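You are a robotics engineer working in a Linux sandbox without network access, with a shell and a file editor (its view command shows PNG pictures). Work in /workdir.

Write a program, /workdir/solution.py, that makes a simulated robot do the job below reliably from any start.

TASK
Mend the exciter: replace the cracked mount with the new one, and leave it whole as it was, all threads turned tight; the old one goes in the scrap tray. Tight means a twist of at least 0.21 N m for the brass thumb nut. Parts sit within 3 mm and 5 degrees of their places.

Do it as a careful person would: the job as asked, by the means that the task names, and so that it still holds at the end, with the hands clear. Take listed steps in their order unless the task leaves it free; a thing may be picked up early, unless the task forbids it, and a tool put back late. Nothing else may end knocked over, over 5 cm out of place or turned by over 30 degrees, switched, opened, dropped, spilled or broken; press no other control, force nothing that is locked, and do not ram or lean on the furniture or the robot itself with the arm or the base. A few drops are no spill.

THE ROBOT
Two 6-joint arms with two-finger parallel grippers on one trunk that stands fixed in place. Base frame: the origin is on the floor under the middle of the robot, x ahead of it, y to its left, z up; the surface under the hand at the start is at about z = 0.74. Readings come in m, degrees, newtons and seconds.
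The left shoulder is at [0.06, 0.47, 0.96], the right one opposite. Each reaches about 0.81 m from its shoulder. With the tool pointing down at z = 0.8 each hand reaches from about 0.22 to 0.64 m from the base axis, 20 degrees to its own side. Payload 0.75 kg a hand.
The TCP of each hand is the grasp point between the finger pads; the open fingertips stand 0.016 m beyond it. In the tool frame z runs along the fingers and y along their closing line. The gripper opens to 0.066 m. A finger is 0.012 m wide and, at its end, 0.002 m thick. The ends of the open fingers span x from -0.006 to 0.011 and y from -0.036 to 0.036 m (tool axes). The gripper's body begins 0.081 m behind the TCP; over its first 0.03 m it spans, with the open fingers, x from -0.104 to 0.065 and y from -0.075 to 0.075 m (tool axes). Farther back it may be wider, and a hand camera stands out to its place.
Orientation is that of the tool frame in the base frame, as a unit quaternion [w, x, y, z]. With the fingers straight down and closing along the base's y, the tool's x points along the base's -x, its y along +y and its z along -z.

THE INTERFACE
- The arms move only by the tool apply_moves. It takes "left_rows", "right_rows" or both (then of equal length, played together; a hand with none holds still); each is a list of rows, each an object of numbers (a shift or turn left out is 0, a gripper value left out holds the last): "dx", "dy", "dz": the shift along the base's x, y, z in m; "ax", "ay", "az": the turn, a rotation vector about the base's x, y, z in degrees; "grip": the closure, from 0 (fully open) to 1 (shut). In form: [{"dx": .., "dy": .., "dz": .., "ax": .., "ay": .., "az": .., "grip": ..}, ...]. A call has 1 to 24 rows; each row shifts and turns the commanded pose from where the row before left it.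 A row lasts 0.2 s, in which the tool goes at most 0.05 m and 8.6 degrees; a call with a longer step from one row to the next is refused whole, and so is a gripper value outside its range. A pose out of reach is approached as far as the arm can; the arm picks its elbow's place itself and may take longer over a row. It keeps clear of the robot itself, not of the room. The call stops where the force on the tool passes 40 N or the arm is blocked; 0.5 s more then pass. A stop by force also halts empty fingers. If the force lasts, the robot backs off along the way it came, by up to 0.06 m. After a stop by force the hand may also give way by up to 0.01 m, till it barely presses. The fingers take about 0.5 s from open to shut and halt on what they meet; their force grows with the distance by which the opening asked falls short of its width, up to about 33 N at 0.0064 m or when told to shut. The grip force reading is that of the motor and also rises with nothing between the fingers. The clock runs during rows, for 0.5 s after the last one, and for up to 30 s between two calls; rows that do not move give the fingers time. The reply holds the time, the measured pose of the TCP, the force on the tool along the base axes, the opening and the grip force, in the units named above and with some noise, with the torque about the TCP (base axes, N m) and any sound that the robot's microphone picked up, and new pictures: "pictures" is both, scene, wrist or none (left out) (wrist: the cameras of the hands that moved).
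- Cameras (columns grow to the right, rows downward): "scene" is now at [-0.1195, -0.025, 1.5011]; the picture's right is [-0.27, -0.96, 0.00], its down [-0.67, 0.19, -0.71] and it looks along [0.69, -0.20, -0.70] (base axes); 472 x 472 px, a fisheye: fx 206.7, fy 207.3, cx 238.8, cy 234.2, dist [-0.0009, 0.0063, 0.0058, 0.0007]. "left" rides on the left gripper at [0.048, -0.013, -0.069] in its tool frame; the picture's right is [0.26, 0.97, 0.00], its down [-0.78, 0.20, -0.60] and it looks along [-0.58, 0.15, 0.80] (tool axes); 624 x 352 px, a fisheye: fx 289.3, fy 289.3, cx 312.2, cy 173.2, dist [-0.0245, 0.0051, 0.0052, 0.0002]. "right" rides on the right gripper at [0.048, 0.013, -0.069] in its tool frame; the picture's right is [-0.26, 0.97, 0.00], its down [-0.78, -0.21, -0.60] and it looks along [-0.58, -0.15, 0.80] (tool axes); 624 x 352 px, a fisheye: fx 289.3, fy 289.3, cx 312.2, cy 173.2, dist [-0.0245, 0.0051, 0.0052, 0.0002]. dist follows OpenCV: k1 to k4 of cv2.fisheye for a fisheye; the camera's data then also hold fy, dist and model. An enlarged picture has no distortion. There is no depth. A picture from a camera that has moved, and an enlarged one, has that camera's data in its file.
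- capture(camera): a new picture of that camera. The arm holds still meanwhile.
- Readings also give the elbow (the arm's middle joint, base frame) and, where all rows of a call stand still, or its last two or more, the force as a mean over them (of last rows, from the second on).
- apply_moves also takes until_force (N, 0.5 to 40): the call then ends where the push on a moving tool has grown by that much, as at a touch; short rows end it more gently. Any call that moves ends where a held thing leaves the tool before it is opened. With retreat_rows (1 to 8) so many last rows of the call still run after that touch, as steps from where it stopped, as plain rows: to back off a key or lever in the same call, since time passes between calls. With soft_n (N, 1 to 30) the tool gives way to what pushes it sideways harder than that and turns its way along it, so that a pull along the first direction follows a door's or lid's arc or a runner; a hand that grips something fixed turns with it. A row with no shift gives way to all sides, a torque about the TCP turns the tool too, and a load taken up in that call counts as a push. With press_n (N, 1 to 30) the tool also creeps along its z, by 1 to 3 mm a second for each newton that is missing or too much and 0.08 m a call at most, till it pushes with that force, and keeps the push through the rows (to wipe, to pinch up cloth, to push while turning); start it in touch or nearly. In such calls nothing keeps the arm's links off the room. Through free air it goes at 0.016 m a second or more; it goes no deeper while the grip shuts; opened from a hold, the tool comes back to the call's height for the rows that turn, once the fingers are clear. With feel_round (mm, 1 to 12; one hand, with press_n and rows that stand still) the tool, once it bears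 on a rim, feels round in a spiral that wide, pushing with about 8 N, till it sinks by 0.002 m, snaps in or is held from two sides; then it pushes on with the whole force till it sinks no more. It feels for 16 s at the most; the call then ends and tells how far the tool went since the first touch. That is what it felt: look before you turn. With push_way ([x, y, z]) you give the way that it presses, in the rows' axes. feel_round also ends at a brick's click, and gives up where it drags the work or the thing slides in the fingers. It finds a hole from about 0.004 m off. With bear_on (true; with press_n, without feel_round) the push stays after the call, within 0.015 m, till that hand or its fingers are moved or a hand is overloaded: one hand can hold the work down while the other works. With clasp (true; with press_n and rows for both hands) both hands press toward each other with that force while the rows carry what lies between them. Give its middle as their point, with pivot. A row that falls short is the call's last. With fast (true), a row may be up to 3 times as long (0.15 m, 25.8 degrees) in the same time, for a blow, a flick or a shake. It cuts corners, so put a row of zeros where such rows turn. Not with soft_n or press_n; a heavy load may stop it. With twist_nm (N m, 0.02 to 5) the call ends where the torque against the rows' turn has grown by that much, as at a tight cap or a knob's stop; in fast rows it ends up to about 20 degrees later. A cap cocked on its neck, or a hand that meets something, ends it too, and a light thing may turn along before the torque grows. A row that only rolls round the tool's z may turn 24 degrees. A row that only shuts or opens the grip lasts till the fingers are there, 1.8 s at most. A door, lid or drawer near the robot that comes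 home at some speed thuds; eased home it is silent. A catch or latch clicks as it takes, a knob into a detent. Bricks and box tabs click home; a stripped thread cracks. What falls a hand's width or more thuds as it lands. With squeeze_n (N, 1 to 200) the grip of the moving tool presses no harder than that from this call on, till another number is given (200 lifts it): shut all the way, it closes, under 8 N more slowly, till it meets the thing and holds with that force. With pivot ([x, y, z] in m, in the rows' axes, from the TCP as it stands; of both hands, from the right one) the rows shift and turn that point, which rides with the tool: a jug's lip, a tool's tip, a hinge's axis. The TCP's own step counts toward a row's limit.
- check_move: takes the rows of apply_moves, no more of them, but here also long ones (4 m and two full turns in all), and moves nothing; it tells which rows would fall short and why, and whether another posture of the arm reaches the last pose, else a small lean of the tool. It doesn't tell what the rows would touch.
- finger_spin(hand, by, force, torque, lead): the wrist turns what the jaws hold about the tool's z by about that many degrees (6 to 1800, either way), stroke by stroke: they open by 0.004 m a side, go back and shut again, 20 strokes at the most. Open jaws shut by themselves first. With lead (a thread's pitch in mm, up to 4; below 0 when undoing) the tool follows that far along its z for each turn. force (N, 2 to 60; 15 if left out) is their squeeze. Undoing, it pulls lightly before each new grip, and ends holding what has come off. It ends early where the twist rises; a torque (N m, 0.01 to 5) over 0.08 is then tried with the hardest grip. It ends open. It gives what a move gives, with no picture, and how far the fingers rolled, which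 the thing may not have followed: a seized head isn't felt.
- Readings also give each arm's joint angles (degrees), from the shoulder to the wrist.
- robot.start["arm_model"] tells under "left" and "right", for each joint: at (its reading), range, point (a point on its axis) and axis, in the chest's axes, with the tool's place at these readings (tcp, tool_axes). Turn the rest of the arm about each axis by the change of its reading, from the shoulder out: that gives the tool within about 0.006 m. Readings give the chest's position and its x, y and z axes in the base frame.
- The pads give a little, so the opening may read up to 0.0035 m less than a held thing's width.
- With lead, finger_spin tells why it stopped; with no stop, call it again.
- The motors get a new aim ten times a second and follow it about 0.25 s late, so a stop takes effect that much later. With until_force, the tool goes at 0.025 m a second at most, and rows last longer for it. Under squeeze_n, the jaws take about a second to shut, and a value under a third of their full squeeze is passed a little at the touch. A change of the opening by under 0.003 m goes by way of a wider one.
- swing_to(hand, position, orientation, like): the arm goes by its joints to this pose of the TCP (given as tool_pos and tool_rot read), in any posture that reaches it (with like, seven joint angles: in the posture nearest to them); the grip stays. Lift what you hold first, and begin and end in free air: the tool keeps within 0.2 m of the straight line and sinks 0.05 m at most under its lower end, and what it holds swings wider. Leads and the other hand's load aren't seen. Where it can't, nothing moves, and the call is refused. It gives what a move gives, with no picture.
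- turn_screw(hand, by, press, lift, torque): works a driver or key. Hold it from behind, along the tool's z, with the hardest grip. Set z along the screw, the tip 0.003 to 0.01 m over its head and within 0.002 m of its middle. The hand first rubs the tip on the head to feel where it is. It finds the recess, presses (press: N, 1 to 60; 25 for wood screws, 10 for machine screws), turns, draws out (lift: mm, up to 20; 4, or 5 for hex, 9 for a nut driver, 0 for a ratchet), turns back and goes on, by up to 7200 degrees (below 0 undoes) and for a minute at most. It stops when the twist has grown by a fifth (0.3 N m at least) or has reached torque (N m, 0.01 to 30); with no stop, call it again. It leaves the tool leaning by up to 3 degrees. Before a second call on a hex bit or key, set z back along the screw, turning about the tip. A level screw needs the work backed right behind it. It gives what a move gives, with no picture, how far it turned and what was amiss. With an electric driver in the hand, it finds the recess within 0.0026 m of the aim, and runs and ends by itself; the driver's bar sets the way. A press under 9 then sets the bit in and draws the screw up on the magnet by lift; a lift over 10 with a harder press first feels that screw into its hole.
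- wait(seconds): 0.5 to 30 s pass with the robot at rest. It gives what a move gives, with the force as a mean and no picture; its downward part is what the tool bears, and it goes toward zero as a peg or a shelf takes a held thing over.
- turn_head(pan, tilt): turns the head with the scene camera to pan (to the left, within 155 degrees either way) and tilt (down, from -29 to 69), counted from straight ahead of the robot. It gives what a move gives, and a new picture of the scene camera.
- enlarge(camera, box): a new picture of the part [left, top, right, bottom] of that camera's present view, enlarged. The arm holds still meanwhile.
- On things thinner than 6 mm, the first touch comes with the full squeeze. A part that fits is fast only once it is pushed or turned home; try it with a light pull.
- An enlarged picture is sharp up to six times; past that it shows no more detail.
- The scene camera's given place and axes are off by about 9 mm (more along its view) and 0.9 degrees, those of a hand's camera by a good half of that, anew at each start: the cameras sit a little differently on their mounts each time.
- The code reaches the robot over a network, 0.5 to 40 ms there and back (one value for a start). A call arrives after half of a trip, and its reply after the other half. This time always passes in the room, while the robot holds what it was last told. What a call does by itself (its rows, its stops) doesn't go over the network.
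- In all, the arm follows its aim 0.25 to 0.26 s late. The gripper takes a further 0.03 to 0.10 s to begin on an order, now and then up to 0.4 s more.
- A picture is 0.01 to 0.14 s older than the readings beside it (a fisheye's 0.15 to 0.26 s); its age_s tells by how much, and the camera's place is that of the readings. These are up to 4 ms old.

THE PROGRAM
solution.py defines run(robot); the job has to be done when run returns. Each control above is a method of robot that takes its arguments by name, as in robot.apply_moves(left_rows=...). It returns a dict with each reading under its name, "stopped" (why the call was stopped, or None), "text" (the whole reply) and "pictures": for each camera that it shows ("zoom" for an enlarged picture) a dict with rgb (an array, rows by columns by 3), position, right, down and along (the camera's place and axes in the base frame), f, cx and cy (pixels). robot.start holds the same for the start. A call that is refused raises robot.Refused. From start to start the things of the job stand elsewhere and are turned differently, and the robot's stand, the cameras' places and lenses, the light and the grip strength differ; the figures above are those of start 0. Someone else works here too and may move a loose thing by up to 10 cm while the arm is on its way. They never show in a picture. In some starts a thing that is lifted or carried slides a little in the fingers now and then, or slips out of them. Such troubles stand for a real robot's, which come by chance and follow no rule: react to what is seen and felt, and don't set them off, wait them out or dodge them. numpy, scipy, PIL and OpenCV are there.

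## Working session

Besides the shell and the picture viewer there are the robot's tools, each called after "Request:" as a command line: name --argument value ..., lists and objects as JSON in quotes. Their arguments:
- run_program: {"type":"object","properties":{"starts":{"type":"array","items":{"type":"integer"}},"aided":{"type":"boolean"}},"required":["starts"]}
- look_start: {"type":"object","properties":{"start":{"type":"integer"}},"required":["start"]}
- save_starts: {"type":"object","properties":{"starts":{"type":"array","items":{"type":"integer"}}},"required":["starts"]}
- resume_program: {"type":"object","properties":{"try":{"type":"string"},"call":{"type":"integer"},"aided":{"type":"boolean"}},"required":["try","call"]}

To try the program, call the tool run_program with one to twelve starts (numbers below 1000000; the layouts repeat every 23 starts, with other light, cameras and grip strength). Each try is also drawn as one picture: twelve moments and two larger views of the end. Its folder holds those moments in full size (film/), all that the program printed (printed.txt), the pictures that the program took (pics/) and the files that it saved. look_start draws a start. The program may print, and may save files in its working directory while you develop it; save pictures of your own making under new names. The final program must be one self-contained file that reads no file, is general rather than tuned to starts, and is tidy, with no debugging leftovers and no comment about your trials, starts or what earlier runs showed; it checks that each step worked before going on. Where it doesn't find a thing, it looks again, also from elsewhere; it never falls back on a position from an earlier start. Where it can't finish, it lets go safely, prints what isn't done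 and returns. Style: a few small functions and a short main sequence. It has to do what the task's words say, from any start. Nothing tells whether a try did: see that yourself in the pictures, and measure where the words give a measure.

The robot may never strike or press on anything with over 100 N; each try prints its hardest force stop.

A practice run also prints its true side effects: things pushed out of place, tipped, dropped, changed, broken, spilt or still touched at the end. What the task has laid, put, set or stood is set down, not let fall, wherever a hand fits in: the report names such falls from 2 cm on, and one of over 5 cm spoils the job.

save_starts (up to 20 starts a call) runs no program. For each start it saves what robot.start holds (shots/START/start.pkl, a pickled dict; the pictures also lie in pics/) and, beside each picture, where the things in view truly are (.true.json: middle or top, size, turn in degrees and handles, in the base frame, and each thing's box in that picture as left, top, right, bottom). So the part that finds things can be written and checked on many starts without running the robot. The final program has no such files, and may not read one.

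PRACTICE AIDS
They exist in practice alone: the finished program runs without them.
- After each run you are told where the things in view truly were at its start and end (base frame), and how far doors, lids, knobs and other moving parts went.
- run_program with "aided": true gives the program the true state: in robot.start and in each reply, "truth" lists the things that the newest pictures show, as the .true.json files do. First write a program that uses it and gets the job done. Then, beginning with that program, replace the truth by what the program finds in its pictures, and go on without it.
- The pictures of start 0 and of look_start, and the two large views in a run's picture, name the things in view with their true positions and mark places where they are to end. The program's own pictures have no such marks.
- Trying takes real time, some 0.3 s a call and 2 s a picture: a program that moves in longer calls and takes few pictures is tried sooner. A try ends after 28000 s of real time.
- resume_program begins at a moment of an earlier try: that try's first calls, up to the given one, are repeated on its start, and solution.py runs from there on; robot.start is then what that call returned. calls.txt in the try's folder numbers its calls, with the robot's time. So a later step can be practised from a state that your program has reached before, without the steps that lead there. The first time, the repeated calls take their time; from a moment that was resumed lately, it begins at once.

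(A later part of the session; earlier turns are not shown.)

```bash
cd /workdir/dev; wc -l p*.py dbg.py; cat build.sh; cat p1_geom.py p2_view.py
```

```text
   92 p1_geom.py
  148 p2_view.py
   62 p3_parts.py
  254 p4_hand.py
  277 p5_scene.py
  116 p6_plan.py
  362 p7_work.py
   17 plot.py
   70 dbg.py
 1398 total
#!/bin/bash
# build.sh [checkpoint file|-] [last step] [extra files]: development build
cd /workdir/dev; r=${1:--}; s=${2:-99}; shift; shift
{ cat p[0-9]_*.py dbg.py; echo "RESUME, STOP = '${r/#-/}', $s"; for f in "$@"; do cat $f; done; } > ../solution.py
python -m py_compile ../solution.py
from collections import namedtuple
from itertools import product
from operator import itemgetter

import cv2
import numpy as np
from scipy.spatial import ConvexHull
from scipy.spatial.transform import Rotation

# ---------------------------------------------------------------- poses (4 x 4, metres and degrees)


def turn(vector):
    return Rotation.from_rotvec(vector, degrees=True).as_matrix()


def angles(matrix):
    return Rotation.from_matrix(matrix[:3, :3]).as_rotvec(degrees=True)


def pose(place=(0, 0, 0), axes=np.eye(3)):
    matrix = np.eye(4)
    matrix[:3, :3], matrix[:3, 3] = axes, place
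    return matrix


def carry(frame, points):
    return np.asarray(points) @ frame[:3, :3].T + frame[:3, 3]


def nudged(frame, step):
    """The frame shifted by step[:3] and turned about its origin by step[3:], both in the outer axes."""
    return pose(frame[:3, 3] + step[:3], turn(step[3:]) @ frame[:3, :3])


def raised(frame, height):
    return pose(frame[:3, 3] + [0, 0, height], frame[:3, :3])


def heading_of(vector):
    return np.degrees(np.arctan2(vector[1], vector[0]))


def tilt_of(frame):
    return np.degrees(np.arccos(np.clip(frame[2, 2], -1, 1)))


def offset(frame, origin):
    """The step that takes origin to frame."""
    return np.r_[frame[:3, 3] - origin[:3, 3], angles(frame[:3, :3] @ origin[:3, :3].T)]


inv, norm, first = np.linalg.inv, np.linalg.norm, itemgetter(0)


class Solid:
    """A convex piece of a thing, given by its corners. A drawn one shows its edges, a firm one is in the way."""

    def __init__(self, corners, drawn=True, firm=True):
        hull = ConvexHull(corners)
        self.drawn, self.firm = drawn, firm
        self.planes, face = np.unique(hull.equations.round(6) + 0.0, axis=0, return_inverse=True)
        edges = [(*np.delete(simplex, k), face[i], face[j]) for i, simplex in enumerate(hull.simplices)
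                 for k, j in enumerate(hull.neighbors[i]) if face[i] < face[j]]
        edges = np.array(edges)
        self.ends, self.sides = hull.points[edges[:, :2]], edges[:, 2:]
        self.sharp = np.einsum("ij,ij->i", *self.planes[self.sides.T, :3]) < 0.8

    def outline(self, eye):
        """The edges that face the eye: the silhouette and the creases."""
        facing = (self.planes @ np.r_[eye, 1] > 0)[self.sides].sum(1)
        return self.ends[(facing == 1) | (facing == 2) & self.sharp]

    def hides(self, eye, points, skin=0.0003):
        start = self.planes @ np.r_[eye, 1] + skin
        slope = (points - eye) @ self.planes[:, :3].T
        cross = -start / np.where(np.abs(slope) < 1e-12, 1e-12, slope)
        enter = np.where(slope < 0, cross, 0).max(1)
        return enter < np.where(slope >= 0, cross, 1).min(1).clip(max=1)


def box(x, y, low, high, at=(0, 0), rounded=0, **kind):
    arc = rounded * (1 - np.array([(1, 0), (0.866, 0.5), (0.5, 0.866), (0, 1)]))
    return Solid([(at[0] + a * (x / 2 - dx), at[1] + b * (y / 2 - dy), z)
                  for a in (-1, 1) for b in (-1, 1) for dx, dy in arc for z in (low, high)], **kind)


def lathe(*rings, at=(0, 0), lying=None):
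    """A round solid through rings of (radius, height); lying puts its axis along y at that height."""
    spoke = np.linspace(0, 2 * np.pi, 32, endpoint=False)
    points = np.array([(at[0] + r * np.cos(a), at[1] + r * np.sin(a), h) for r, h in rings for a in spoke])
    return Solid(points if lying is None else points[:, [0, 2, 1]] + [0, 0, lying])


class View:
    """One picture, with its lens and its edges."""

    def __init__(self, picture):
        self.rgb, self.screens, self.share = picture["rgb"], [], 0
        self.focal = np.array([picture["f"], picture.get("fy", picture["f"])])
        self.centre, self.dist = np.array([picture["cx"], picture["cy"]]), picture.get("dist")
        axes = np.array([picture["right"], picture["down"], picture["along"]]).T
        self.pose = pose(picture["position"], Rotation.from_matrix(axes).as_matrix())
        self.lab = cv2.cvtColor(self.rgb.astype(np.float32) / 255, cv2.COLOR_RGB2Lab)
        smooth = cv2.GaussianBlur(self.lab, (0, 0), 0.8)
        gx, gy = cv2.Sobel(smooth, -1, 1, 0, scale=0.125), cv2.Sobel(smooth, -1, 0, 1, scale=0.125)
        self.slopes = np.dstack([gx, gy])
        field = np.dstack([(gx * gx - gy * gy).sum(2), 2 * (gx * gy).sum(2)])
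        self.field = field / (norm(field, axis=2, keepdims=True) + 3.0 ** 2)

    def project(self, points):
        """Pixels of points given in the camera's frame."""
        flat, depth = points[..., :2], points[..., 2:]
        if self.dist is None:
            return flat / np.maximum(depth, 1e-4) * self.focal + self.centre
        radius = norm(flat, axis=-1, keepdims=True) + 1e-12
        theta = np.arctan2(radius, depth)
        return flat / radius * theta * np.polyval([*self.dist[::-1], 1], theta ** 2) * self.focal + self.centre

    def sample(self, image, pixels):
        pixels = np.float32(pixels)
        return cv2.remap(image, pixels[..., 0], pixels[..., 1], cv2.INTER_LINEAR)

    def contour(self, things, screens=(), spacing=3.0):
        """Points and directions along the visible edges of things, a list of (solids, frame)."""
        eye, points, ways = self.pose[:3, 3], [], []
        for solids, frame in things:
            ends = carry(frame, np.vstack([s.outline(carry(inv(frame), eye)) for s in solids if s.drawn]))
            span = ends[:, 1] - ends[:, 0]
            sight = ends.mean(1) - eye
            seen = norm(np.cross(span, sight), axis=1) / (sight ** 2).sum(1) * self.focal[0]
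            mark = np.arange(0.5, seen.sum() / spacing) * spacing
            edge = np.searchsorted(np.cumsum(seen), mark)
            points.append(ends[edge, 1] - span[edge] * ((np.cumsum(seen)[edge] - mark) / seen[edge])[:, None])
            ways.append(span[edge] / norm(span[edge], axis=1, keepdims=True))
        points, ways = np.vstack(points), np.vstack(ways)
        local = carry(inv(self.pose), points)
        pixels = self.project(local)
        keep = (pixels > 3).all(1) & (pixels < np.array(self.rgb.shape[1::-1]) - 4).all(1)
        keep &= local[:, 2] > 0.5 * norm(local, axis=1)
        points, ways = points[keep], ways[keep]
        for solids, frame in [*things, *screens]:
            back = inv(frame)
            for solid in [solid for solid in solids if solid.firm]:
                keep = ~solid.hides(carry(back, eye), carry(back, points))
                points, ways = points[keep], ways[keep]
        return points, ways

    def flow(self, points, ways, pivot):
        """Pixels of edge points, the edges' normals, and how the pixels move with a step about the pivot."""
        back = inv(self.pose)
        pixels = self.project(carry(back, points))
        shift = np.stack([self.project(carry(back, points + 1e-5 * e)) - pixels for e in np.eye(3)], -1) / 1e-5
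        along = np.einsum("nij,nj->ni", shift, ways)
        normals = along[:, ::-1] * [1, -1] / norm(along, axis=1, keepdims=True)
        return pixels, normals, np.concatenate([shift, np.radians(np.cross((points - pivot)[:, None], shift))], 2)

    def support(self, field, pixels, normals):
        """For each row of pixels, how well the edges there agree with these normals."""
        double = np.c_[normals[:, 0] ** 2 - normals[:, 1] ** 2, 2 * normals.prod(1)]
        return self.sample(field, pixels).reshape(len(pixels), -1) @ double.ravel() / len(normals)

    def unexplained(self, things, blur):
        """The edges that do not belong to these things."""
        field = self.field.copy()
        for pixel in self.project(carry(inv(self.pose), self.contour(things, spacing=1.5)[0])) if things else []:
            cv2.circle(field, pixel.round().astype(int).tolist(), 2, (0, 0), -1)
        return cv2.GaussianBlur(field, (0, 0), blur)

    def scan(self, field, things, frame, places):
        """The place, among these, where things that ride on a frame lie best on edges: its score and the frame."""
        points, ways = self.contour([(solids, frame @ place) for solids, place in things])
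        if len(points) < 12:
            return 0, frame
        points, ways = points[::len(points) // 70 + 1], ways[::len(points) // 70 + 1]
        shifts = places - frame[:3, 3] * [1, 1, 0]
        pixels = self.project(carry(inv(self.pose), points + shifts[:, None]))
        scores = self.support(field, pixels, self.flow(points, ways, frame[:3, 3])[1])
        return scores.max(), pose(shifts[scores.argmax()]) @ frame

    def search(self, pixels, normals, motion, spread):
        """The step, within about spread, that lays most of the contour on edges."""
        rng = np.random.default_rng(0)
        motion = motion @ spread
        steps = rng.normal(size=(3000, 6))
        steps[0] = 0
        across = np.einsum("ni,nij->nj", normals, motion)
        reach = np.sqrt((across ** 2).sum(1).mean())
        blur = max(reach / 3, 1.5)
        while True:
            field = cv2.GaussianBlur(self.field, (0, 0), blur)
            shape = np.linalg.cholesky(inv(across.T @ across / len(across) / blur ** 2 + 4 * np.eye(6)))
            for _ in range(4):
                moved = pixels + (steps @ motion.reshape(-1, 6).T).reshape(len(steps), -1, 2)
                score = self.support(field, moved, normals) * (1 - 0.01 * (steps ** 2).sum(1))
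                best = steps[np.argsort(-score)[:60]]
                steps = np.vstack([best, np.repeat(best, 10, 0) + rng.normal(size=(600, 6)) @ shape.T * 0.5])
            if blur <= 1.5:
                return spread @ best[0]
            blur = max(blur / 1.7, 1.5)

    def nearest_edges(self, pixels, normals, reach):
        """How far along each normal the nearest clear edge lies, and how clear it is (0 to 1)."""
        marks = np.arange(-reach - 1, reach + 1.1, 0.5)
        line = pixels[:, None] + marks[:, None] * normals[:, None]
        slope = sum(self.sample(self.slopes[..., 3 * k:3 * k + 3], line) * normals[:, None, None, k] for k in (0, 1))
        size = norm(slope, axis=2)
        left, middle, right = size[:, :-2], size[:, 1:-1], size[:, 2:]
        merit = np.sqrt(middle) * ((middle > left) & (middle >= right)) * np.exp(-(marks[1:-1] / reach) ** 2)
        rows, peak = np.arange(len(pixels)), merit.argmax(1)
        left, middle, right = left[rows, peak], middle[rows, peak], right[rows, peak]
        finer = 0.25 * (right - left) / np.maximum(2 * middle - left - right, 1e-6)
        return marks[peak + 1] + finer.clip(-0.3, 0.3), (merit.max(1) > 0) * middle ** 2 / (middle ** 2 + 1.5 ** 2)

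    def fit(self, things, frame, spread, screens=()):
        """Where things that ride on one frame are: the frame, its covariance and the share of matching edges.

        The frame is sought within spread: six standard deviations, or a matrix of them.
        """
        spread = np.diag(spread) if np.ndim(spread) == 1 else spread
        guess, information, share = frame, inv(spread @ spread.T), 0.0
        prior = information
        for reach in (None, None, 4, 3, 2, 2):
            points, ways = self.contour([(solids, frame @ place) for solids, place in things], screens)
            if len(points) < 12:
                return guess, inv(prior), 0.0
            pixels, normals, motion = self.flow(points, ways, frame[:3, 3])
            if reach is None:
                some = slice(None, None, len(points) // 300 + 1)
                width = spread if frame is guess else spread / 4
                frame = nudged(frame, self.search(pixels[some], normals[some], motion[some], width))
                continue
            miss, clear = self.nearest_edges(pixels, normals, reach)
            across, step = np.einsum("ni,nij->nj", normals, motion), np.zeros(6)
            for _ in range(6):
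                match = clear / (1 + ((miss - across @ step) / (0.3 * reach)) ** 2) ** 2
                information = across.T * (0.5 * match) @ across + prior
                step = np.linalg.solve(information, across.T @ (0.5 * match * miss) - prior @ offset(frame, guess))
            frame, share = nudged(frame, step), np.mean(clear * (np.abs(miss - across @ step) < 1))
        return frame, inv(information), share
```

```bash
cd /workdir/dev; cat p3_parts.py p4_hand.py
```

```text
# ---------------------------------------------------------------- shapes, each standing on its own origin

def finger(side):
    """The wedge at the end of a finger and the rest of it, with the inner face of the tip at y = 0."""
    wedge = [(-2.6, 0, 16), (7.6, 0, 16), (-2.6, 2.2, 16), (7.2, 2.2, 16),
             (-18.4, 4.4, -28.7), (16, 4.4, -28.7), (-18.4, 20.7, -28.7), (16.4, 20.7, -28.7)]
    root = [(x, y, z) for z, xs, ys in ((-26, (-19, 17), (3, 21)), (-45, (-26, 30), (4, 28)), (-80, (-28, 30), (4, 28)))
            for x in xs for y in ys]
    scale = np.array([1, side, 1]) / 1000
    return [Solid(wedge * scale), Solid(root * scale, drawn=False)]


def bore(height, y=0):
    return lathe((0.0045, 0), (0.0045, height), at=(0, y))


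FINGERS = {side: finger(side) for side in (1, -1)}
STUDS = {"left": 0.078, "right": -0.078}
STUD_TOP = 0.079
SEATS = {"mount": 0.014, "platform": 0.038, "bush": 0.046, "nut": 0.061}
ROUND = {"mount": 0.024, "bush": 0.015, "nut": 0.015}
SHAPES = {
    "board": [box(0.27, 0.66, -0.012, 0, at=(0.035, 0))],
    "bed": [box(0.1, 0.23, 0, 0.0136)],
    "studs": [lathe((0.004, 0.014), (0.004, 0.0778), (0.003, STUD_TOP), at=(0, y)) for y in STUDS.values()],
    "nut": [lathe((0.008, 0), (0.008, 0.005)), lathe((0.0148, 0.005), (0.0148, 0.015)), bore(0.015)],
    "bush": [lathe((0.015, 0), (0.015, 0.015)), bore(0.015)],
    "mount": [lathe((0.02, 0), (0.02, 0.024)), bore(0.024)],
    "platform": [box(0.052, 0.2, 0, 0.008), *[bore(0.008, y) for y in STUDS.values()], box(0.03, 0.034, 0.008, 0.018),
                 lathe((0.019, -0.022), (0.021, -0.02), (0.021, 0.02), (0.019, 0.022), lying=0.034),
                 lathe((0.012, -0.032), (0.012, 0.032), lying=0.028)],
    "tray": [box(0.1, 0.12, 0.0297, 0.03, rounded=0.0075, firm=False), box(0.094, 0.114, 0, 0.004, drawn=False),
             *[box(0.003, 0.11, 0, 0.03, at=(x, 0), drawn=False) for x in (-0.0485, 0.0485)],
             *[box(0.09, 0.003, 0, 0.03, at=(0, y), drawn=False) for y in (-0.0585, 0.0585)]],
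}


class Part:
    """A thing with its place on whatever carries it: the bed, a hand or, with None, the bench."""

    def __init__(self, name, place, on=None):
        self.name, self.kind, self.place, self.on = name, name.split()[-1], place, on
        self.faint = False

    def frame(self):
        return self.place if self.on is None else self.on.frame() @ self.place

    def set(self, frame, on):
        self.place, self.on = frame if on is None else inv(on.frame()) @ frame, on

    def thing(self):
        return SHAPES[self.kind], self.frame()

    def corners(self, frame):
        return carry(frame, np.vstack([solid.ends.reshape(-1, 3) for solid in SHAPES[self.kind]]))

    def distance(self, points):
        """How far the points are from it at least; below zero inside it."""
        local = carry(inv(self.frame()), points)
        return np.min([(local @ s.planes[:, :3].T + s.planes[:, 3]).max(1) for s in SHAPES[self.kind] if s.firm], 0)


# ---------------------------------------------------------------- the arms

OPEN = 0.066
TIP = np.array([0.002, 0, 0.016])
DOWN = np.diag([-1.0, 1.0, -1.0])
SAG = np.array([0, -1.7, -0.65, 0, 0, 0])
FRICTION = np.array([0.12, 1.45, 0.5, 0.2, 0.35, 0.4])
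LOAD = np.array([0, -0.8, -0.5, 0, 0, 0])
# An arm's errors: those of its six joints, of its base's pose and of its tool's pose.
DOUBT = [1, 0.7, 0.7, 2.5, 2.5, 3.5] + [0.015, 0.015, 0.012, 0.1, 0.1, 1.5] + [0.0008] * 3 + [0.3] * 3
DRIFT = [0] * 6 + [0.0004] * 3 + [0] * 6 + [0.05] * 3
JOINTS, NO_SHOULDER, LIGHT = [0, 1, 2, 3, 4, 5], [0, 2, 3, 4, 5], [0, 3, 4, 5]


class Hand:
    """One arm. Its poses are in the bed's frame, corrected by what its camera has seen."""

    def __init__(self, robot, side, base):
        self.robot, self.side, self.base = robot, side, base
        model, chest = robot.start["arm_model"][side], np.array(robot.start["chest position"])
        self.used = np.any(model["axis"], axis=1)
        self.home, self.pivots = np.array(model["at"])[self.used], np.array(model["point"])[self.used] + chest
        self.axes = np.array(model["axis"])[self.used]
        self.axes /= norm(self.axes, axis=1, keepdims=True)
        self.tool = pose(model["tcp"] + chest, Rotation.from_matrix(np.transpose(model["tool_axes"])).as_matrix())
        self.error, self.doubt = np.zeros(18), np.diag(np.square(DOUBT))
        self.sag, self.friction, self.load = SAG.copy(), FRICTION.copy(), None
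        self.read(robot.start)
        self.order, self.synced, self.camera = self.reading, False, None

    def chain(self, joints):
        """The tool's pose at these joint angles, and its step for a degree of each joint."""
        link, axes, pivots = np.eye(4), [], []
        for axis, pivot, matrix in zip(self.axes, self.pivots, turn(self.axes * (joints - self.home)[:, None])):
            axes.append(link[:3, :3] @ axis)
            pivots.append(carry(link, pivot))
            link = link @ pose(pivot - matrix @ pivot, matrix)
        tool = link @ self.tool
        return tool, np.vstack([np.radians(np.cross(axes, tool[:3, 3] - np.array(pivots))).T, np.transpose(axes)])

    def solve(self, goal, joints, free=JOINTS):
        """The joint angles that come nearest to a pose; the light joints alone cannot mind its height."""
        weights, joints = np.array([1000, 1000, 1000 * (free != LIGHT), 0.3, 0.3, 1.5]), joints.copy()
        for _ in range(40):
            tool, jacobian = self.chain(joints)
            miss = offset(goal, tool) * weights
            step = np.linalg.lstsq(jacobian[:, free] * weights[:, None], miss, rcond=None)[0]
            joints[free] += step / max(1, np.abs(step).max() / 10)
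            if np.abs(step).max() < 1e-3:
                return joints
        raise Trouble(f"a pose is out of the {self.side} arm's reach")

    def frame(self, error=None):
        """Where the tool is."""
        error = self.error if error is None else error
        return nudged(self.base, error[6:12]) @ self.chain(self.joints + error[:6])[0] @ nudged(np.eye(4), error[12:])

    def joints_for(self, goal, near, free=JOINTS):
        goal = inv(nudged(self.base, self.error[6:12])) @ goal @ inv(nudged(np.eye(4), self.error[12:]))
        return self.solve(goal, near + self.error[:6], free) - self.error[:6]

    def read(self, reply):
        w, x, y, z = reply[f"{self.side}_tool_rot"]
        self.reading = pose(reply[f"{self.side}_tool_pos"], Rotation.from_quat([x, y, z, w]).as_matrix())
        self.joints = self.solve(self.reading, np.array(reply[f"{self.side}_joint angles"])[self.used])
        self.gap, self.reply = reply[f"{self.side}_finger_gap"], reply

    def lead(self, joints, ways=0):
        """The command that brings the joints to these angles from these sides, against weight and friction."""
        lag = self.sag + self.friction * ways
        lag[1] *= abs(self.chain(joints)[1][2, 1]) / np.radians(0.6)
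        return self.chain(joints + lag + (0 if self.load is None else self.load))[0]

    def learn(self, before, aim, ways):
        """Correct the sag and the friction of the joints that have moved by how far they fell short."""
        short = (aim - self.joints).clip(-1, 1) * (ways * (self.joints - before) > 0.3)
        if self.load is None:
            self.sag += 0.25 * short
            self.friction = (self.friction + 0.1 * short * ways).clip(0.5 * FRICTION, 2 * FRICTION)
        else:
            self.load += 0.4 * short

    def sync(self):
        """Give the arm a command that is exactly known, as it is not at the start or after a stop."""
        self.order = self.lead(self.joints)
        like = np.zeros(len(self.used))
        like[self.used] = self.joints
        self.read(self.robot.swing_to(hand=self.side, position=self.order[:3, 3].tolist(), like=like.tolist(),
                                      orientation=np.roll(Rotation.from_matrix(self.order[:3, :3]).as_quat(), 1).tolist()))
        self.synced = not self.reply["stopped"]

    def play(self, orders, **options):
        """Command the arm through a list of poses and gaps. False if the call was stopped."""
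        rows = []
        for order in orders:
            if np.ndim(order) == 0:
                rows.append({"grip": float(np.clip(1 - order / OPEN, 0, 1))})
                continue
            step = offset(order, self.order).round(7)
            rolls = norm(step[:3]) < 1e-6 and norm(np.cross(step[3:], order[:3, 2])) < 1e-3
            count = int(max(norm(step[:3]) / 0.045, norm(step[3:]) / (23 if rolls else 8.2))) + 1
            rows += [dict(zip(("dx", "dy", "dz", "ax", "ay", "az"), (step / count).tolist()))] * count
            self.order = order
        for row in range(0, len(rows), 24):
            self.read(self.robot.apply_moves(**{f"{self.side}_rows": rows[row:row + 24]}, **options))
            if self.reply["stopped"]:
                note("STOPPED", self.reply["stopped"])  # DBG
                self.order, self.synced = self.reading, False
                return False
        return True

    def move(self, goal, pace=0.025, touching=False):
        """Go straight to a pose, ending slowly.

        The shoulder moves in jerks and cannot raise a load, so the other joints stand in for it then.
        """
        start, before = self.frame(), self.joints
        step, joints, orders = offset(goal, start), before, []
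        length, left = max(norm(step[:3]), norm(step[3:]) / 280), [0]
        while left[-1] <= length:
            left.append(left[-1] + min(pace, 0.001 + 0.6 * left[-1]))
        spared = length < 0.05 and abs(self.joints_for(goal, before)[1] - before[1]) < 1.3
        for share in 1 - np.array(left[-2::-1]) / left[-1]:
            joints, last = self.joints_for(nudged(start, step * share), joints), joints
            if spared or self.load is not None and joints[1] < last[1]:
                joints = self.joints_for(nudged(start, step * share), last, NO_SHOULDER)
            ways = np.sign((joints - last).round(2))
            orders.append(self.lead(joints, ways))
        if not self.play(orders + orders[-1:]):
            raise Trouble(f"the {self.side} hand was {self.reply['stopped']}")
        if not touching:
            self.learn(before, joints, ways)
        note('   mv', self.side[0], 'S' if spared else '-', 'short', joints - self.joints, 'ways', ways[1:3], 'dq', (self.joints - before)[1:3], 'q3 %.0f' % joints[2], 'sag', self.sag[[1, 2, 4]], 'fr', self.friction[[1, 2, 4]], 'miss', offset(goal, self.frame()) * MM, '' if self.load is None else self.load)  # DBG

    def settle(self, goal, across, height, tries=6):
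        """Bring the tool within these distances of a pose by small steps, with the shoulder at rest."""
        extra = np.zeros(6)
        for k in range(tries):
            miss = offset(goal, self.frame())
            if norm(miss[:2]) < across and abs(miss[2]) < height:
                break
            aim = self.joints_for(goal, self.joints, LIGHT if abs(miss[2]) < height else NO_SHOULDER)
            ways = np.sign((aim - self.joints).round(1))
            self.play([self.lead(aim + extra, ways)] * 2)
            extra += 0.5 * (aim - self.joints).clip(-0.6, 0.6) * np.abs(ways)
        miss = offset(goal, self.frame())
        note('   settle', k, miss * MM)  # DBG
        return norm(miss[:2]) < 2 * across and abs(miss[2]) < 2 * height

    def feel(self, goal, twist=0):
        """Bear lightly on what lies under a pose and feel round it with the light joints, till the hand sinks."""
        extra = np.zeros(6)
        for k in range(14):
            size = np.clip(k - 2, 0, 8) / 4000
            step = size * np.array([np.cos(2.4 * k), np.sin(2.4 * k), 0, 0, 0, twist * np.sin(1.3 * k)])
            above = self.frame()[2, 3] > goal[2, 3] + 0.002
            aim = self.joints_for(nudged(goal, step), self.joints, NO_SHOULDER if above else LIGHT)
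            aim[2] += np.degrees(0.001 if above else 0.005) / abs(np.degrees(self.chain(aim)[1][2, 2]))
            self.play([self.lead(aim + extra, np.sign((aim - self.joints).round(1)))] * 2)
            note('   feel', k, offset(self.frame(), goal) * MM, step[:2] * 1e3, np.array(self.reply[self.side + '_contact_force']))  # DBG
            if self.frame()[2, 3] < goal[2, 3] - 0.0035:
                return
            extra[LIGHT] = (0.7 * extra + 0.5 * (aim - self.joints)).clip(-0.8, 0.8)[LIGHT]

    def relax(self):
        """Take all push off the joints, so that the arm rests where it is."""
        self.play([self.lead(self.joints)])

    def rolled(self, degrees):
        """The arm's command, turned about the hand's own axis."""
        return self.order @ pose(axes=turn([0, 0, degrees]))

    def grip(self, gap, **options):
        self.play([gap, self.order], **options)
        return self.gap

    def fingers(self, tool):
        return [(FINGERS[side], tool @ pose((0, side * self.gap / 2, 0))) for side in (1, -1)]

    def calibrate(self):
        """Find the camera's place on the hand from the open fingers in its picture."""
        view = View(self.robot.capture(camera=self.side)["pictures"][self.side])
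        view.pose = inv(self.reading) @ view.pose
        tool, _, share = view.fit(self.fingers(np.eye(4)), np.eye(4), [0.006, 0.004, 0.007, 0.3, 0.3, 0.3])
        note('cal', self.side, share)  # DBG
        if share < 0.5:
            raise Trouble(f"the {self.side} hand's camera does not show its fingers")
        self.camera = inv(tool) @ view.pose

    def picture(self):
        self.read(self.robot.apply_moves(**{f"{self.side}_rows": [{}]}, pictures="wrist"))
        view = View(self.reply["pictures"][self.side])
        view.pose, view.screens = self.frame() @ self.camera, self.fingers(self.frame())
        return view

    def register(self, view, things, screens):
        """Learn from the known things in a new picture where the hand is."""
        tool, sizes = self.frame(), np.sqrt(np.diag(self.doubt)) / 100
        effect = np.transpose([offset(self.frame(self.error + e), tool) for e in np.diag(sizes)]) / sizes
        self.doubt += np.diag(np.square(DRIFT))
        prior = effect @ self.doubt @ effect.T
        room = np.linalg.cholesky(prior + np.diag(np.square([0.0015] * 3 + [0.4] * 3)))
        anchor = pose(tool[:3, 3])
        found, blur, share = view.fit([(solids, inv(anchor) @ frame) for solids, frame in things], anchor, room,
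                                      [*view.screens, *screens])
        seen = offset(anchor @ inv(found) @ tool, tool)
        if share > 0.45:
            gain = self.doubt @ effect.T @ inv(prior + blur)
            self.error, self.doubt = self.error + gain @ seen, self.doubt - gain @ effect @ self.doubt
        view.pose, view.screens, view.share = self.frame() @ self.camera, self.fingers(self.frame()), share
        note("look", self.side, seen * MM, share)  # DBG
        return view

    def shoulder(self):
        return carry(self.base, self.pivots[1])

    def bearing(self, point):
        return heading_of(point - self.shoulder())

    def distance(self, point):
        return norm((point - self.shoulder())[..., :2], axis=-1)

    def stretch(self, tool):
        """How far the wrist is from the shoulder."""
        return norm(carry(tool, [0, 0, -0.2]) - self.shoulder())

    def slopes(self, tool):
        """By how many degrees the upper arm rises, the wrist bends, and the forearm rolls to bend it that way."""
        arm = carry(tool, [0, 0, -0.2]) - self.shoulder()
        line, fold = np.degrees([np.arctan2(arm[2], norm(arm[:2])), np.arccos(min(norm(arm) / 0.606, 1))])
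        ahead, aside, up = tool[:3, 2] @ turn([0, 0, heading_of(arm)]) @ turn([0, fold - line, 0])
        return line + fold, np.degrees(np.arccos(ahead)), abs(heading_of([-up, aside]))


class Trouble(Exception):
    """A step has not worked."""


def tool_at(point, heading, lean):
    """The tool's pose with the middle of the fingertips at a point, leaning back from a heading."""
    axes = turn([0, 0, heading]) @ turn([0, -lean, 0]) @ DOWN
    return pose(np.subtract(point, axes @ TIP), axes)


def hand_points(gap):
    """Points on the fingers, the camera and the gripper's body, in the tool's frame."""
    fingers = [(x, side * (gap * 500 + y), 16 - d) for d in (0, 8, 16, 25, 35, 45, 60) for side in (1, -1)
               for x in (-3 - 0.35 * d, 2, 8 + 0.2 * d) for y in (0.1 * d, 2 + 0.41 * d)]
    camera = [(x, y, -55) for x in (30, 50, 70) for y in (-35, -12, 12, 35)]
    body = [(x, y, -81) for x in range(-100, 71, 17) for y in range(-75, 76, 15)]
    body += [(x, y, z) for x in (-100, 65) for y in range(-60, 61, 20) for z in range(-100, -181, -20)]
    return np.array(fingers + camera + body) / 1000
```

```bash
cd /workdir/dev; cat p5_scene.py p6_plan.py
```

```text
# ---------------------------------------------------------------- what lies where

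BOARD_TOP = 0.752
FLAT = np.array([0.003, 0.003, 0.0003, 0.05, 0.05, 1])
HELD = np.array([0.002, 0.002, 0.002, 3, 3, 1])
UPRIGHT = np.array([0.0004, 0.0004, 0.002, 0.3, 0.3, 0.1])
LOOSE = np.array([0.004, 0.004, 0.004, 6, 6, 3])
CLEAR = 0.11


def grid(centre, reach, step):
    xs, ys = (np.arange(-r, r + 1e-6, step) for r in reach)
    return np.array([(centre[0] + x, centre[1] + y, 0) for x in xs for y in ys])


def attitudes(part):
    """The ways in which a thing may have come to rest on the level z = 0."""
    if part.kind not in ROUND:
        return [pose(axes=turn([0, 0, heading])) for heading in range(-90, 90, 6)]
    tilts = [(0, 0), *[(25, heading) for heading in range(0, 360, 90)]]
    tilts += [(90, heading) for heading in range(0, 360 if part.kind == "nut" else 180, 30)]
    tilts += [(180, 0)] * (part.kind == "nut")
    frames = [pose(axes=turn([0, 0, heading]) @ turn([0, tilt, 0])) for tilt, heading in tilts]
    return [landed(part, frame, np.zeros(3)) for frame in frames]


def landed(part, frame, point):
    """The frame, shifted so that the part rests on a point."""
    middle = carry(frame, [0, 0, ROUND.get(part.kind, 0) / 2])
    return pose(point - [*middle[:2], part.corners(frame)[:, 2].min()]) @ frame


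def blueness(view, points):
    pixels = view.project(carry(inv(view.pose), points))
    return -np.median(view.sample(view.lab, pixels[None])[..., 2])


def levelled(frame, height):
    return pose([*frame[:2, 3], height], turn([0, 0, heading_of(frame[:3, 0])]))


class Scene:
    """The two hands and the things on the bench, in the frame that the exciter's bed had at the start."""

    def __init__(self, robot):
        self.robot, self.head, self.wide = robot, pose((0, 0, -BOARD_TOP)), None
        self.hands = [Hand(robot, side, self.head) for side in STUDS]
        self.board, self.bed = Part("board", pose()), Part("bed", pose())
        self.platform = Part("platform", pose((0, 0, SEATS["platform"])), self.bed)
        self.mounts, self.bushes, self.nuts = (
            [Part(f"{side} {kind}", pose((0, y, SEATS[kind])), self.bed) for side, y in STUDS.items()]
            for kind in ("mount", "bush", "nut"))
        self.studs, self.tray, self.spare = Part("studs", pose(), self.bed), Part("tray", None), Part("new mount", None)
        self.parts = [self.board, self.bed, self.studs, self.platform, *self.mounts, *self.bushes, *self.nuts]
        self.missing, self.cracked = {}, None

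    def lose(self, part, view=None):
        """Note that a part has to be sought, first in this picture. Gives the trouble to raise."""
        self.missing[part] = view
        return Trouble(f"the {part.name} is not where it was")

    def stud_under(self, part):
        """Where across the bed a part sits on the studs, or None."""
        place = inv(self.bed.frame()) @ part.frame()
        seats = [0] if part is self.platform else STUDS.values() if part.kind in ROUND else []
        return next((y for y in seats if norm(place[:2, 3] - [0, y]) < 0.005 and place[2, 3] < STUD_TOP - 0.002), None)

    def others(self, *parts):
        return [p for p in self.parts if p not in parts and p.on not in parts]

    def group(self, part, *unsure):
        """The shapes of a part and of what it carries, with their places on it."""
        riders = [(SHAPES[p.kind], p.place) for p in self.parts if p.on is part and p not in unsure]
        return [(SHAPES[part.kind], pose()), *riders]

    def held(self, hand):
        return next((part for part in self.parts if part.on is hand), None)

    def ground(self, points, part):
        """The points, set down on whatever lies under them."""
        points = points * [1, 1, 0]
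        heights, under = np.full(len(points), -0.012), self.others(part, self.studs)
        for level in (0, 0.004, *SEATS.values()):
            heights[np.min([p.distance(points + [0, 0, level - 0.001]) for p in under], 0) < 0] = level
        return points + heights[:, None] * [0, 0, 1]

    def travel(self, hand, goal):
        """Go to a pose over the top of everything."""
        part = self.held(hand)
        floor = CLEAR + (TIP[2] if part is None else hand.frame()[2, 3] - part.frame()[2, 3])
        if hand.frame()[2, 3] < floor - 0.01:
            hand.move(raised(hand.frame(), floor - hand.frame()[2, 3]))
        hand.sync()
        if goal[2, 3] < floor - 0.005:
            hand.move(raised(goal, floor - goal[2, 3]))
        hand.move(goal)

    def clear(self, busy=None):
        """Move the empty hands, but for a busy one, out of the way and out of the head's view."""
        for hand in self.hands:
            side = np.sign(STUDS[hand.side])
            rest = hand.base @ tool_at([0.3, 0.4 * side, 1.0], -10 * side, 0)
            if hand is not busy and not self.held(hand) and norm(offset(rest, hand.frame())[:3]) > 0.03:
                hand.move(raised(hand.frame(), max(0.03, 0.15 - hand.frame()[2, 3])))
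                hand.move(rest, pace=0.04)

    def look(self, hand, *unsure, pushed=False):
        """A picture from a hand, placed by the things whose places are known. The bed may have been pushed."""
        view, unsure = hand.picture(), [p for p in self.parts if p in unsure or isinstance(p.on, Hand)]
        if pushed:
            self.locate(view, self.bed, FLAT, *unsure)
        return hand.register(view, [p.thing() for p in self.others(*unsure)], [p.thing() for p in unsure])

    def look_down(self, hand, point, *unsure):
        """A picture of a point from high above it, or from as near as the hand reaches."""
        bearing = hand.bearing(point)
        reach = np.clip(hand.distance(point) - 0.08, 0.3, 0.54)
        self.travel(hand, tool_at(hand.shoulder() * [1, 1, 0] + turn([0, 0, bearing]) @ [reach, 0, 0.16], bearing, 10))
        return self.look(hand, *unsure)

    def use(self, hand):
        """Make room for a hand, which gets its bearings when it is first used."""
        self.clear(hand)
        if hand.camera is None:
            hand.calibrate()
            for x, y in ((0, 0), (0, 0.08), (0, -0.08), (-0.06, 0), (0.06, 0)):
                if self.look_down(hand, carry(self.bed.frame(), [x, y, 0])).share > 0.5:
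                    return hand
            raise Trouble(f"the {hand.side} hand's camera does not show the exciter")
        return hand

    def locate(self, view, part, spread=None, *unsure):
        """Bring a part's place up to date from a picture. False if it does not show there."""
        if spread is None:
            spread = HELD if isinstance(part.on, Hand) else FLAT if tilt_of(part.frame()) < 5 else LOOSE
        screens = [*view.screens, *[p.thing() for p in [*self.others(part), *unsure]]]
        if part is self.bed and len(view.contour([part.thing()], screens)[0]) < 70:
            note('  bed hidden')  # DBG
            return True
        for width in (1, 2.5):
            frame, _, share = view.fit(self.group(part, *unsure), part.frame(), spread * width, screens)
            note('  locate', part.name, offset(frame, part.frame()) * MM, '->', frame[:3, 3] * 1e3, share)  # DBG
            if share > (0.35 if part.faint else 0.58 if part.kind in ROUND and not isinstance(part.on, Hand) else 0.45):
                part.set(frame, part.on)
                part.faint &= share < 0.65
                return True
        return False

    def watch(self, hand, *parts):
        """Look with a hand's camera and make sure that these parts are about where they were."""
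        view = self.look(hand, *[part for part in parts if part is not self.bed])
        for part in parts:
            if not self.locate(view, part):
                shot(self, view, 'lost')  # DBG
                raise self.lose(part, view)
        shot(self, view, parts[-1].kind)  # DBG
        return view

    def zoom(self, centre, reach):
        """An enlarged picture of a patch of the bench from the head."""
        corners = [(centre[0] + x, centre[1] + y, z) for x in (-reach[0], reach[0]) for y in (-reach[1], reach[1])
                   for z in (0, 0.05)]
        pixels = self.wide.project(carry(inv(self.head @ self.wide.pose), corners))
        pixels = pixels.clip(0, np.array(self.wide.rgb.shape[1::-1]) - 1).astype(int)
        picture = self.robot.enlarge(camera="scene", box=[*pixels.min(0).tolist(), *pixels.max(0).tolist()])
        view = View(picture["pictures"]["zoom"])
        view.pose = self.head @ view.pose
        return view

    def survey(self, centre, reach, *unsure):
        """An enlarged picture, placed by the things whose places are known."""
        view = self.zoom(centre, reach)
        frame, _, share = view.fit([p.thing() for p in self.others(*unsure)], pose(), [0.002] * 3 + [0.2] * 3)
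        if share > 0.5:
            view.pose = inv(frame) @ view.pose
        return view

    def find_exciter(self):
        """Find the exciter on its board, and count all places from its bed."""
        self.clear()
        for pan in (0, 25, -25):
            self.wide = View(self.robot.turn_head(pan=pan, tilt=50)["pictures"]["scene"])
            centre = turn([0, 0, pan]) @ [0.52, 0, 0]
            view = self.zoom(centre, (0.2, 0.48))
            field, places = view.unexplained([], 2), grid(centre, (0.2, 0.4), 0.007)
            frames = [pose(centre, turn([0, 0, heading])) for heading in range(-90, 90, 10)]
            frame = max((view.scan(field, self.group(self.bed), f, places) for f in frames), key=first)[1]
            frame, _, share = view.fit([p.thing() for p in self.parts], frame, [0.008, 0.008, 0.01, 1, 1, 4])
            note('exciter', frame[:3, 3] * 1e3, share)  # DBG
            if share > 0.6:
                eye = view.pose[:3, 3]
                level = pose(eye, turn(np.degrees(np.cross(frame[:3, 2], [0, 0, 1])))) @ pose(-eye) @ frame
                for hand in self.hands:
                    hand.base = inv(level) @ self.head
                self.head = inv(frame) @ self.head
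                return
        raise Trouble("the exciter is not to be seen")

    def seek(self, view, part, centre, reach):
        """The match for a part that explains most edges in a patch of a picture: its share of edges and its frame."""
        known = [p.thing() for p in self.others(part)] + view.screens
        field = view.unexplained(known, view.focal[0] * 0.002 / norm(view.pose[:3, 3] - centre))
        places, matches = self.ground(grid(centre, reach, 0.003), part), []
        guesses = [view.scan(field, self.group(part), pose(centre) @ frame, places) for frame in attitudes(part)]
        for score, guess in sorted(guesses, key=first)[-5:]:
            frame, _, share = view.fit(self.group(part), guess, LOOSE, known)
            if not 8 < tilt_of(frame) < 172:
                low = part.corners(frame).mean(0) * [1, 1, 0]
                level = self.ground(low[None], part)[0]
                flat = levelled(frame, frame[2, 3]) @ pose(axes=turn([180 * (tilt_of(frame) > 90), 0, 0]))
                if abs(part.corners(flat)[:, 2].min() - level[2]) < 0.005:
                    flat = landed(part, flat, np.r_[flat[:2, 3], level[2]])
                frame, _, share = view.fit(self.group(part), flat, FLAT, known)
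            note('  seek', part.name, score, share, frame[:3, 3] * 1e3, tilt_of(frame))  # DBG
            edges = len(view.contour([(solids, frame @ place) for solids, place in self.group(part)], known)[0])
            matches.append(((share - 0.45) * edges, min(share, 3 * score), frame))
        return max(matches, key=first)[1:]

    def way_up(self, view, part, frame):
        """A bush is the same at both ends. The new mount has its grey face on top."""
        if part.kind not in ("bush", "mount"):
            return frame
        ends = [frame, frame @ pose((0, 0, ROUND[part.kind]), turn([180, 0, 0]))]
        sight = view.pose[:3, 3] - frame[:3, 3]
        far, near = sorted(ends, key=lambda end: end[:3, 2] @ sight)
        if part is self.spare and near[:3, 2] @ sight > 0.25 * norm(sight):
            ring = [turn([0, 0, angle]) @ [0.011, 0, ROUND["mount"]] for angle in range(0, 360, 15)]
            note('  face', blueness(view, carry(near, ring)))  # DBG
            return far if blueness(view, carry(near, ring)) > 14 else near
        return min(ends, key=tilt_of)

    def views(self, part):
        """Pictures in which to seek a part: round its last place and all over the board, from the head and a hand."""
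        patches = [np.array([0, y, 0]) for y in (0.24, -0.24, 0)]
        if part.place is not None:
            patches.insert(0, part.frame()[:3, 3] * [1, 1, 0])
        if self.missing.get(part):
            yield self.missing[part], patches[0], (0.04, 0.04)
        self.clear()
        for centre in patches:
            yield self.survey(centre, (0.19, 0.17), part), centre, (0.17, 0.15)
        around = grid(patches[0], (0.05, 0.06), 0.1)
        for centre in [patches[0], *around, *grid((0.03, 0), (0.06, 0.24), 0.12)]:
            hand = min(self.hands, key=lambda hand: hand.distance(centre) - bool(self.held(hand)))
            yield self.look_down(self.use(hand), centre, part), centre, (0.08, 0.1)

    def find(self, part):
        """Seek a part until it shows. One that turns up where it was lost only shows faintly there."""
        for view, centre, reach in self.views(part):
            share, frame = self.seek(view, part, centre, reach)
            if share > 0.67:
                part.faint = part.place is not None and norm(offset(frame, part.frame())[:2]) < 0.008
                part.set(self.way_up(view, part, frame), None)
                if self.stud_under(part) is not None:
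                    part.set(part.frame(), self.bed)
                self.parts += [part] * (part not in self.parts)
                self.missing.pop(part, None)
                shot(self, view, 'found')  # DBG
                return
            shot(self, view, 'sought')  # DBG
        raise Trouble(f"the {part.name} is not to be seen")

    def find_cracked(self):
        """Find the one of the two mounts whose rubber is not the sound blue."""
        self.clear()
        view = self.survey(self.bed.frame()[:3, 3], (0.08, 0.14))
        blues = []
        for mount in self.mounts:
            facing = heading_of(view.pose[:3, 3] - mount.frame()[:3, 3])
            side = [turn([0, 0, facing + a]) @ [0.018, 0, z] for a in range(-50, 51, 10) for z in (0.004, 0.008, 0.012)]
            blues.append(blueness(view, mount.frame()[:3, 3] + np.array(side)))
        note('blue', np.array(blues)); shot(self, view, 'mounts')  # DBG
        if np.ptp(blues) < 5:
            raise Trouble("the cracked mount cannot be told from the sound one")
        self.cracked = self.mounts[np.argmin(blues)]


# ---------------------------------------------------------------- where to put things and how to hold them

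GRIP_HEIGHT = {"nut": 0.005, "bush": 0.005, "mount": 0.013, "platform": 0.024}
WIDTH = {"nut": 0.03, "bush": 0.03, "mount": 0.04, "platform": 0.042}
ROOM = 0.014
LEANS = (-38, 44)
Plan = namedtuple("Plan", "cost hand lean take put", defaults=[None] * 4)


def grip_point(part, frame):
    """Where the fingertips go: on a part that has fallen over, just under its widest place."""
    if tilt_of(frame) < 45:
        return carry(frame, [0, 0, GRIP_HEIGHT[part.kind]])
    widest = carry(frame, [0, 0, 0.01 if part.kind == "nut" else ROUND[part.kind] / 2])
    return np.r_[widest[:2], max(widest[2] - 0.004, part.corners(frame)[:, 2].min() + 0.004)]


def excess(value, limit, scale):
    return (np.maximum(value - limit, 0) / scale) ** 2


def stance(scene, hand, part, point, lean, headings):
    """The cost and the heading of the best hold at a point: in easy reach and clear of other things."""
    points, bearing, options = hand_points(WIDTH[part.kind] + ROOM), hand.bearing(point), []
    for heading in headings or bearing + np.arange(-60, 61, 15):
        tool, swing = tool_at(point, heading, lean), abs((heading - bearing + 180) % 360 - 180)
        _, bend, roll = hand.slopes(tool)
        cost = (swing / 45) ** 2 + excess(swing, 110, 3) + excess(25, bend, 4) + excess(roll, 80, 4)
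        cost += excess(hand.stretch(raised(tool, max(0.03, CLEAR - point[2]))), 0.56, 0.007)
        cost += excess(carry(tool, [0, 0, -0.2])[0], 0.15, 0.02)
        if cost < 500:
            near = [p for p in scene.others(part) if p.distance(point[None])[0] < 0.25]
            cost += sum(excess(0.012, p.distance(carry(tool, points)).min(), 0.004) for p in near)
        options.append((cost, heading))
    return min(options)


def holds(hand, part, start, end):
    """The ways to hold a part: the headings when taking and putting it, and by how much the lean has to change."""
    tilt = tilt_of(start)
    if part.kind == "platform":
        return [(*[[heading_of(frame[:3, 0]) - 90 * np.sign(STUDS[hand.side])] for frame in (start, end)], 0)]
    if tilt < 8:
        return [(None, None, 0)]
    return [([heading_of(way * start[:2, 2])] if tilt < 172 else None, None, way * tilt) for way in (1, -1)]


def plan(scene, part, start, end):
    """The best way for one hand to carry a part from one frame to another.

    A part that has fallen over is turned so far toward upright that it tips the rest of the way, or on to its side.
    """
    plans, spare = [Plan(1e9)], np.interp(tilt_of(start), [45, 90, 180], [0, 25, 100])
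    points = grip_point(part, start), grip_point(part, raised(end, 0.007 * (spare > 10)))
    for hand in [hand for hand in scene.hands if hand.distance(np.array(points)).max() < 0.7]:
        for takes, puts, change in holds(hand, part, start, end):
            for lean in np.linspace(*LEANS, 13) if change else range(10, 36, 5):
                later = np.clip(lean + change, *LEANS)
                cost = excess(abs(lean + change - later), spare, 3) + (abs(lean - 18) + abs(later - 18)) / 10
                if cost > 50:
                    continue
                take = stance(scene, hand, part, points[0], lean, takes)
                put = stance(scene, hand, part, points[1], later, puts)
                if part.kind == "platform":
                    low, high = (hand.slopes(tool_at(p, h[1], lean))[0] for p, h in zip(points, (take, put)))
                    cost += excess(high, low, 0.7)
                plans.append(Plan(cost + take[0] + put[0], hand, lean, take[1], put[1]))
    return min(plans, key=first)


def free_places(scene, part, taken):
    """Grids of places with their cost: on the board, away from its front edge, and for a mount on the bare bed."""
    places, long = grid((0.03, 0), (0.11, 0.3), 0.01), part.kind == "platform"
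    for heading in range(-75, 76, 15) if long else [0]:
        cost = 10 * norm(places - part.frame()[:3, 3], axis=1) + abs(heading) / 45 + excess(-0.03, places[:, 0], 0.015)
        for along in np.linspace(-0.08, 0.08, 5) if long else [0]:
            points = places + turn([0, 0, heading]) @ [0, along, 0.008]
            gaps = np.min([p.distance(points) for p in scene.others(part, scene.board) + taken], 0)
            off_board = (np.abs(points[:, :2] - [0.03, 0]) > [0.115, 0.301]).any(1)
            in_tray = scene.tray.distance(points * [1, 1, 0]) < 0.01
            cost += excess(0.06 if tilt_of(part.frame()) < 45 else 0.1, gaps, 0.015) + 100 * (off_board | in_tray)
        yield heading, places, cost
    if part.kind == "mount" and tilt_of(part.frame()) < 8 and scene.stud_under(scene.platform) is None:
        places = carry(scene.bed.frame(), grid((-0.01, 0), (0.01, 0.02), 0.01) + [0, 0, SEATS["mount"]])
        yield 0, places, np.ones(len(places))


def reach_costs(scene, part, heading, places):
    """What places cost in reach: for either hand, for both, and close to either.

    The platform has to go along the arc that the hand sweeps with its shoulder at rest.
    """
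    if part.kind == "platform":
        wrists = [(hand, [0, 0.085 * np.sign(STUDS[hand.side]), 0]) for hand in scene.hands]
        return [((hand.distance(places + turn([0, 0, heading]) @ wrist) + 0.022
                  - hand.distance(carry(scene.bed.frame(), wrist))) / 0.008) ** 2 for hand, wrist in wrists]
    distances = np.array([hand.distance(places) for hand in scene.hands])
    return [*excess(distances, 0.58, 0.02), excess(distances, 0.62, 0.02).sum(0), *excess(distances, 0.46, 0.02)]


def parking(scene, part, onward, taken=()):
    """A free place on the board from where a part can later be carried on to a frame."""
    options = []
    for heading, places, cost in free_places(scene, part, list(taken)):
        for total in cost + np.array(reach_costs(scene, part, heading, places)):
            if total.min() < 100:
                place = pose(places[total.argmin()], turn([0, 0, heading]))
                carries = plan(scene, part, part.frame(), place).cost + plan(scene, part, place, onward).cost
                options.append((cost[total.argmin()] + carries, place))
    cost, place = min(options, key=first, default=(1e9, None))
    if cost > 1000:
        raise Trouble(f"there is no place within reach for the {part.name}")
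    note('SPOT', part.name, cost, place[:2, 3] * 1e3, heading_of(place[:2, 0]))  # DBG
    return Part(part.name, place)
```

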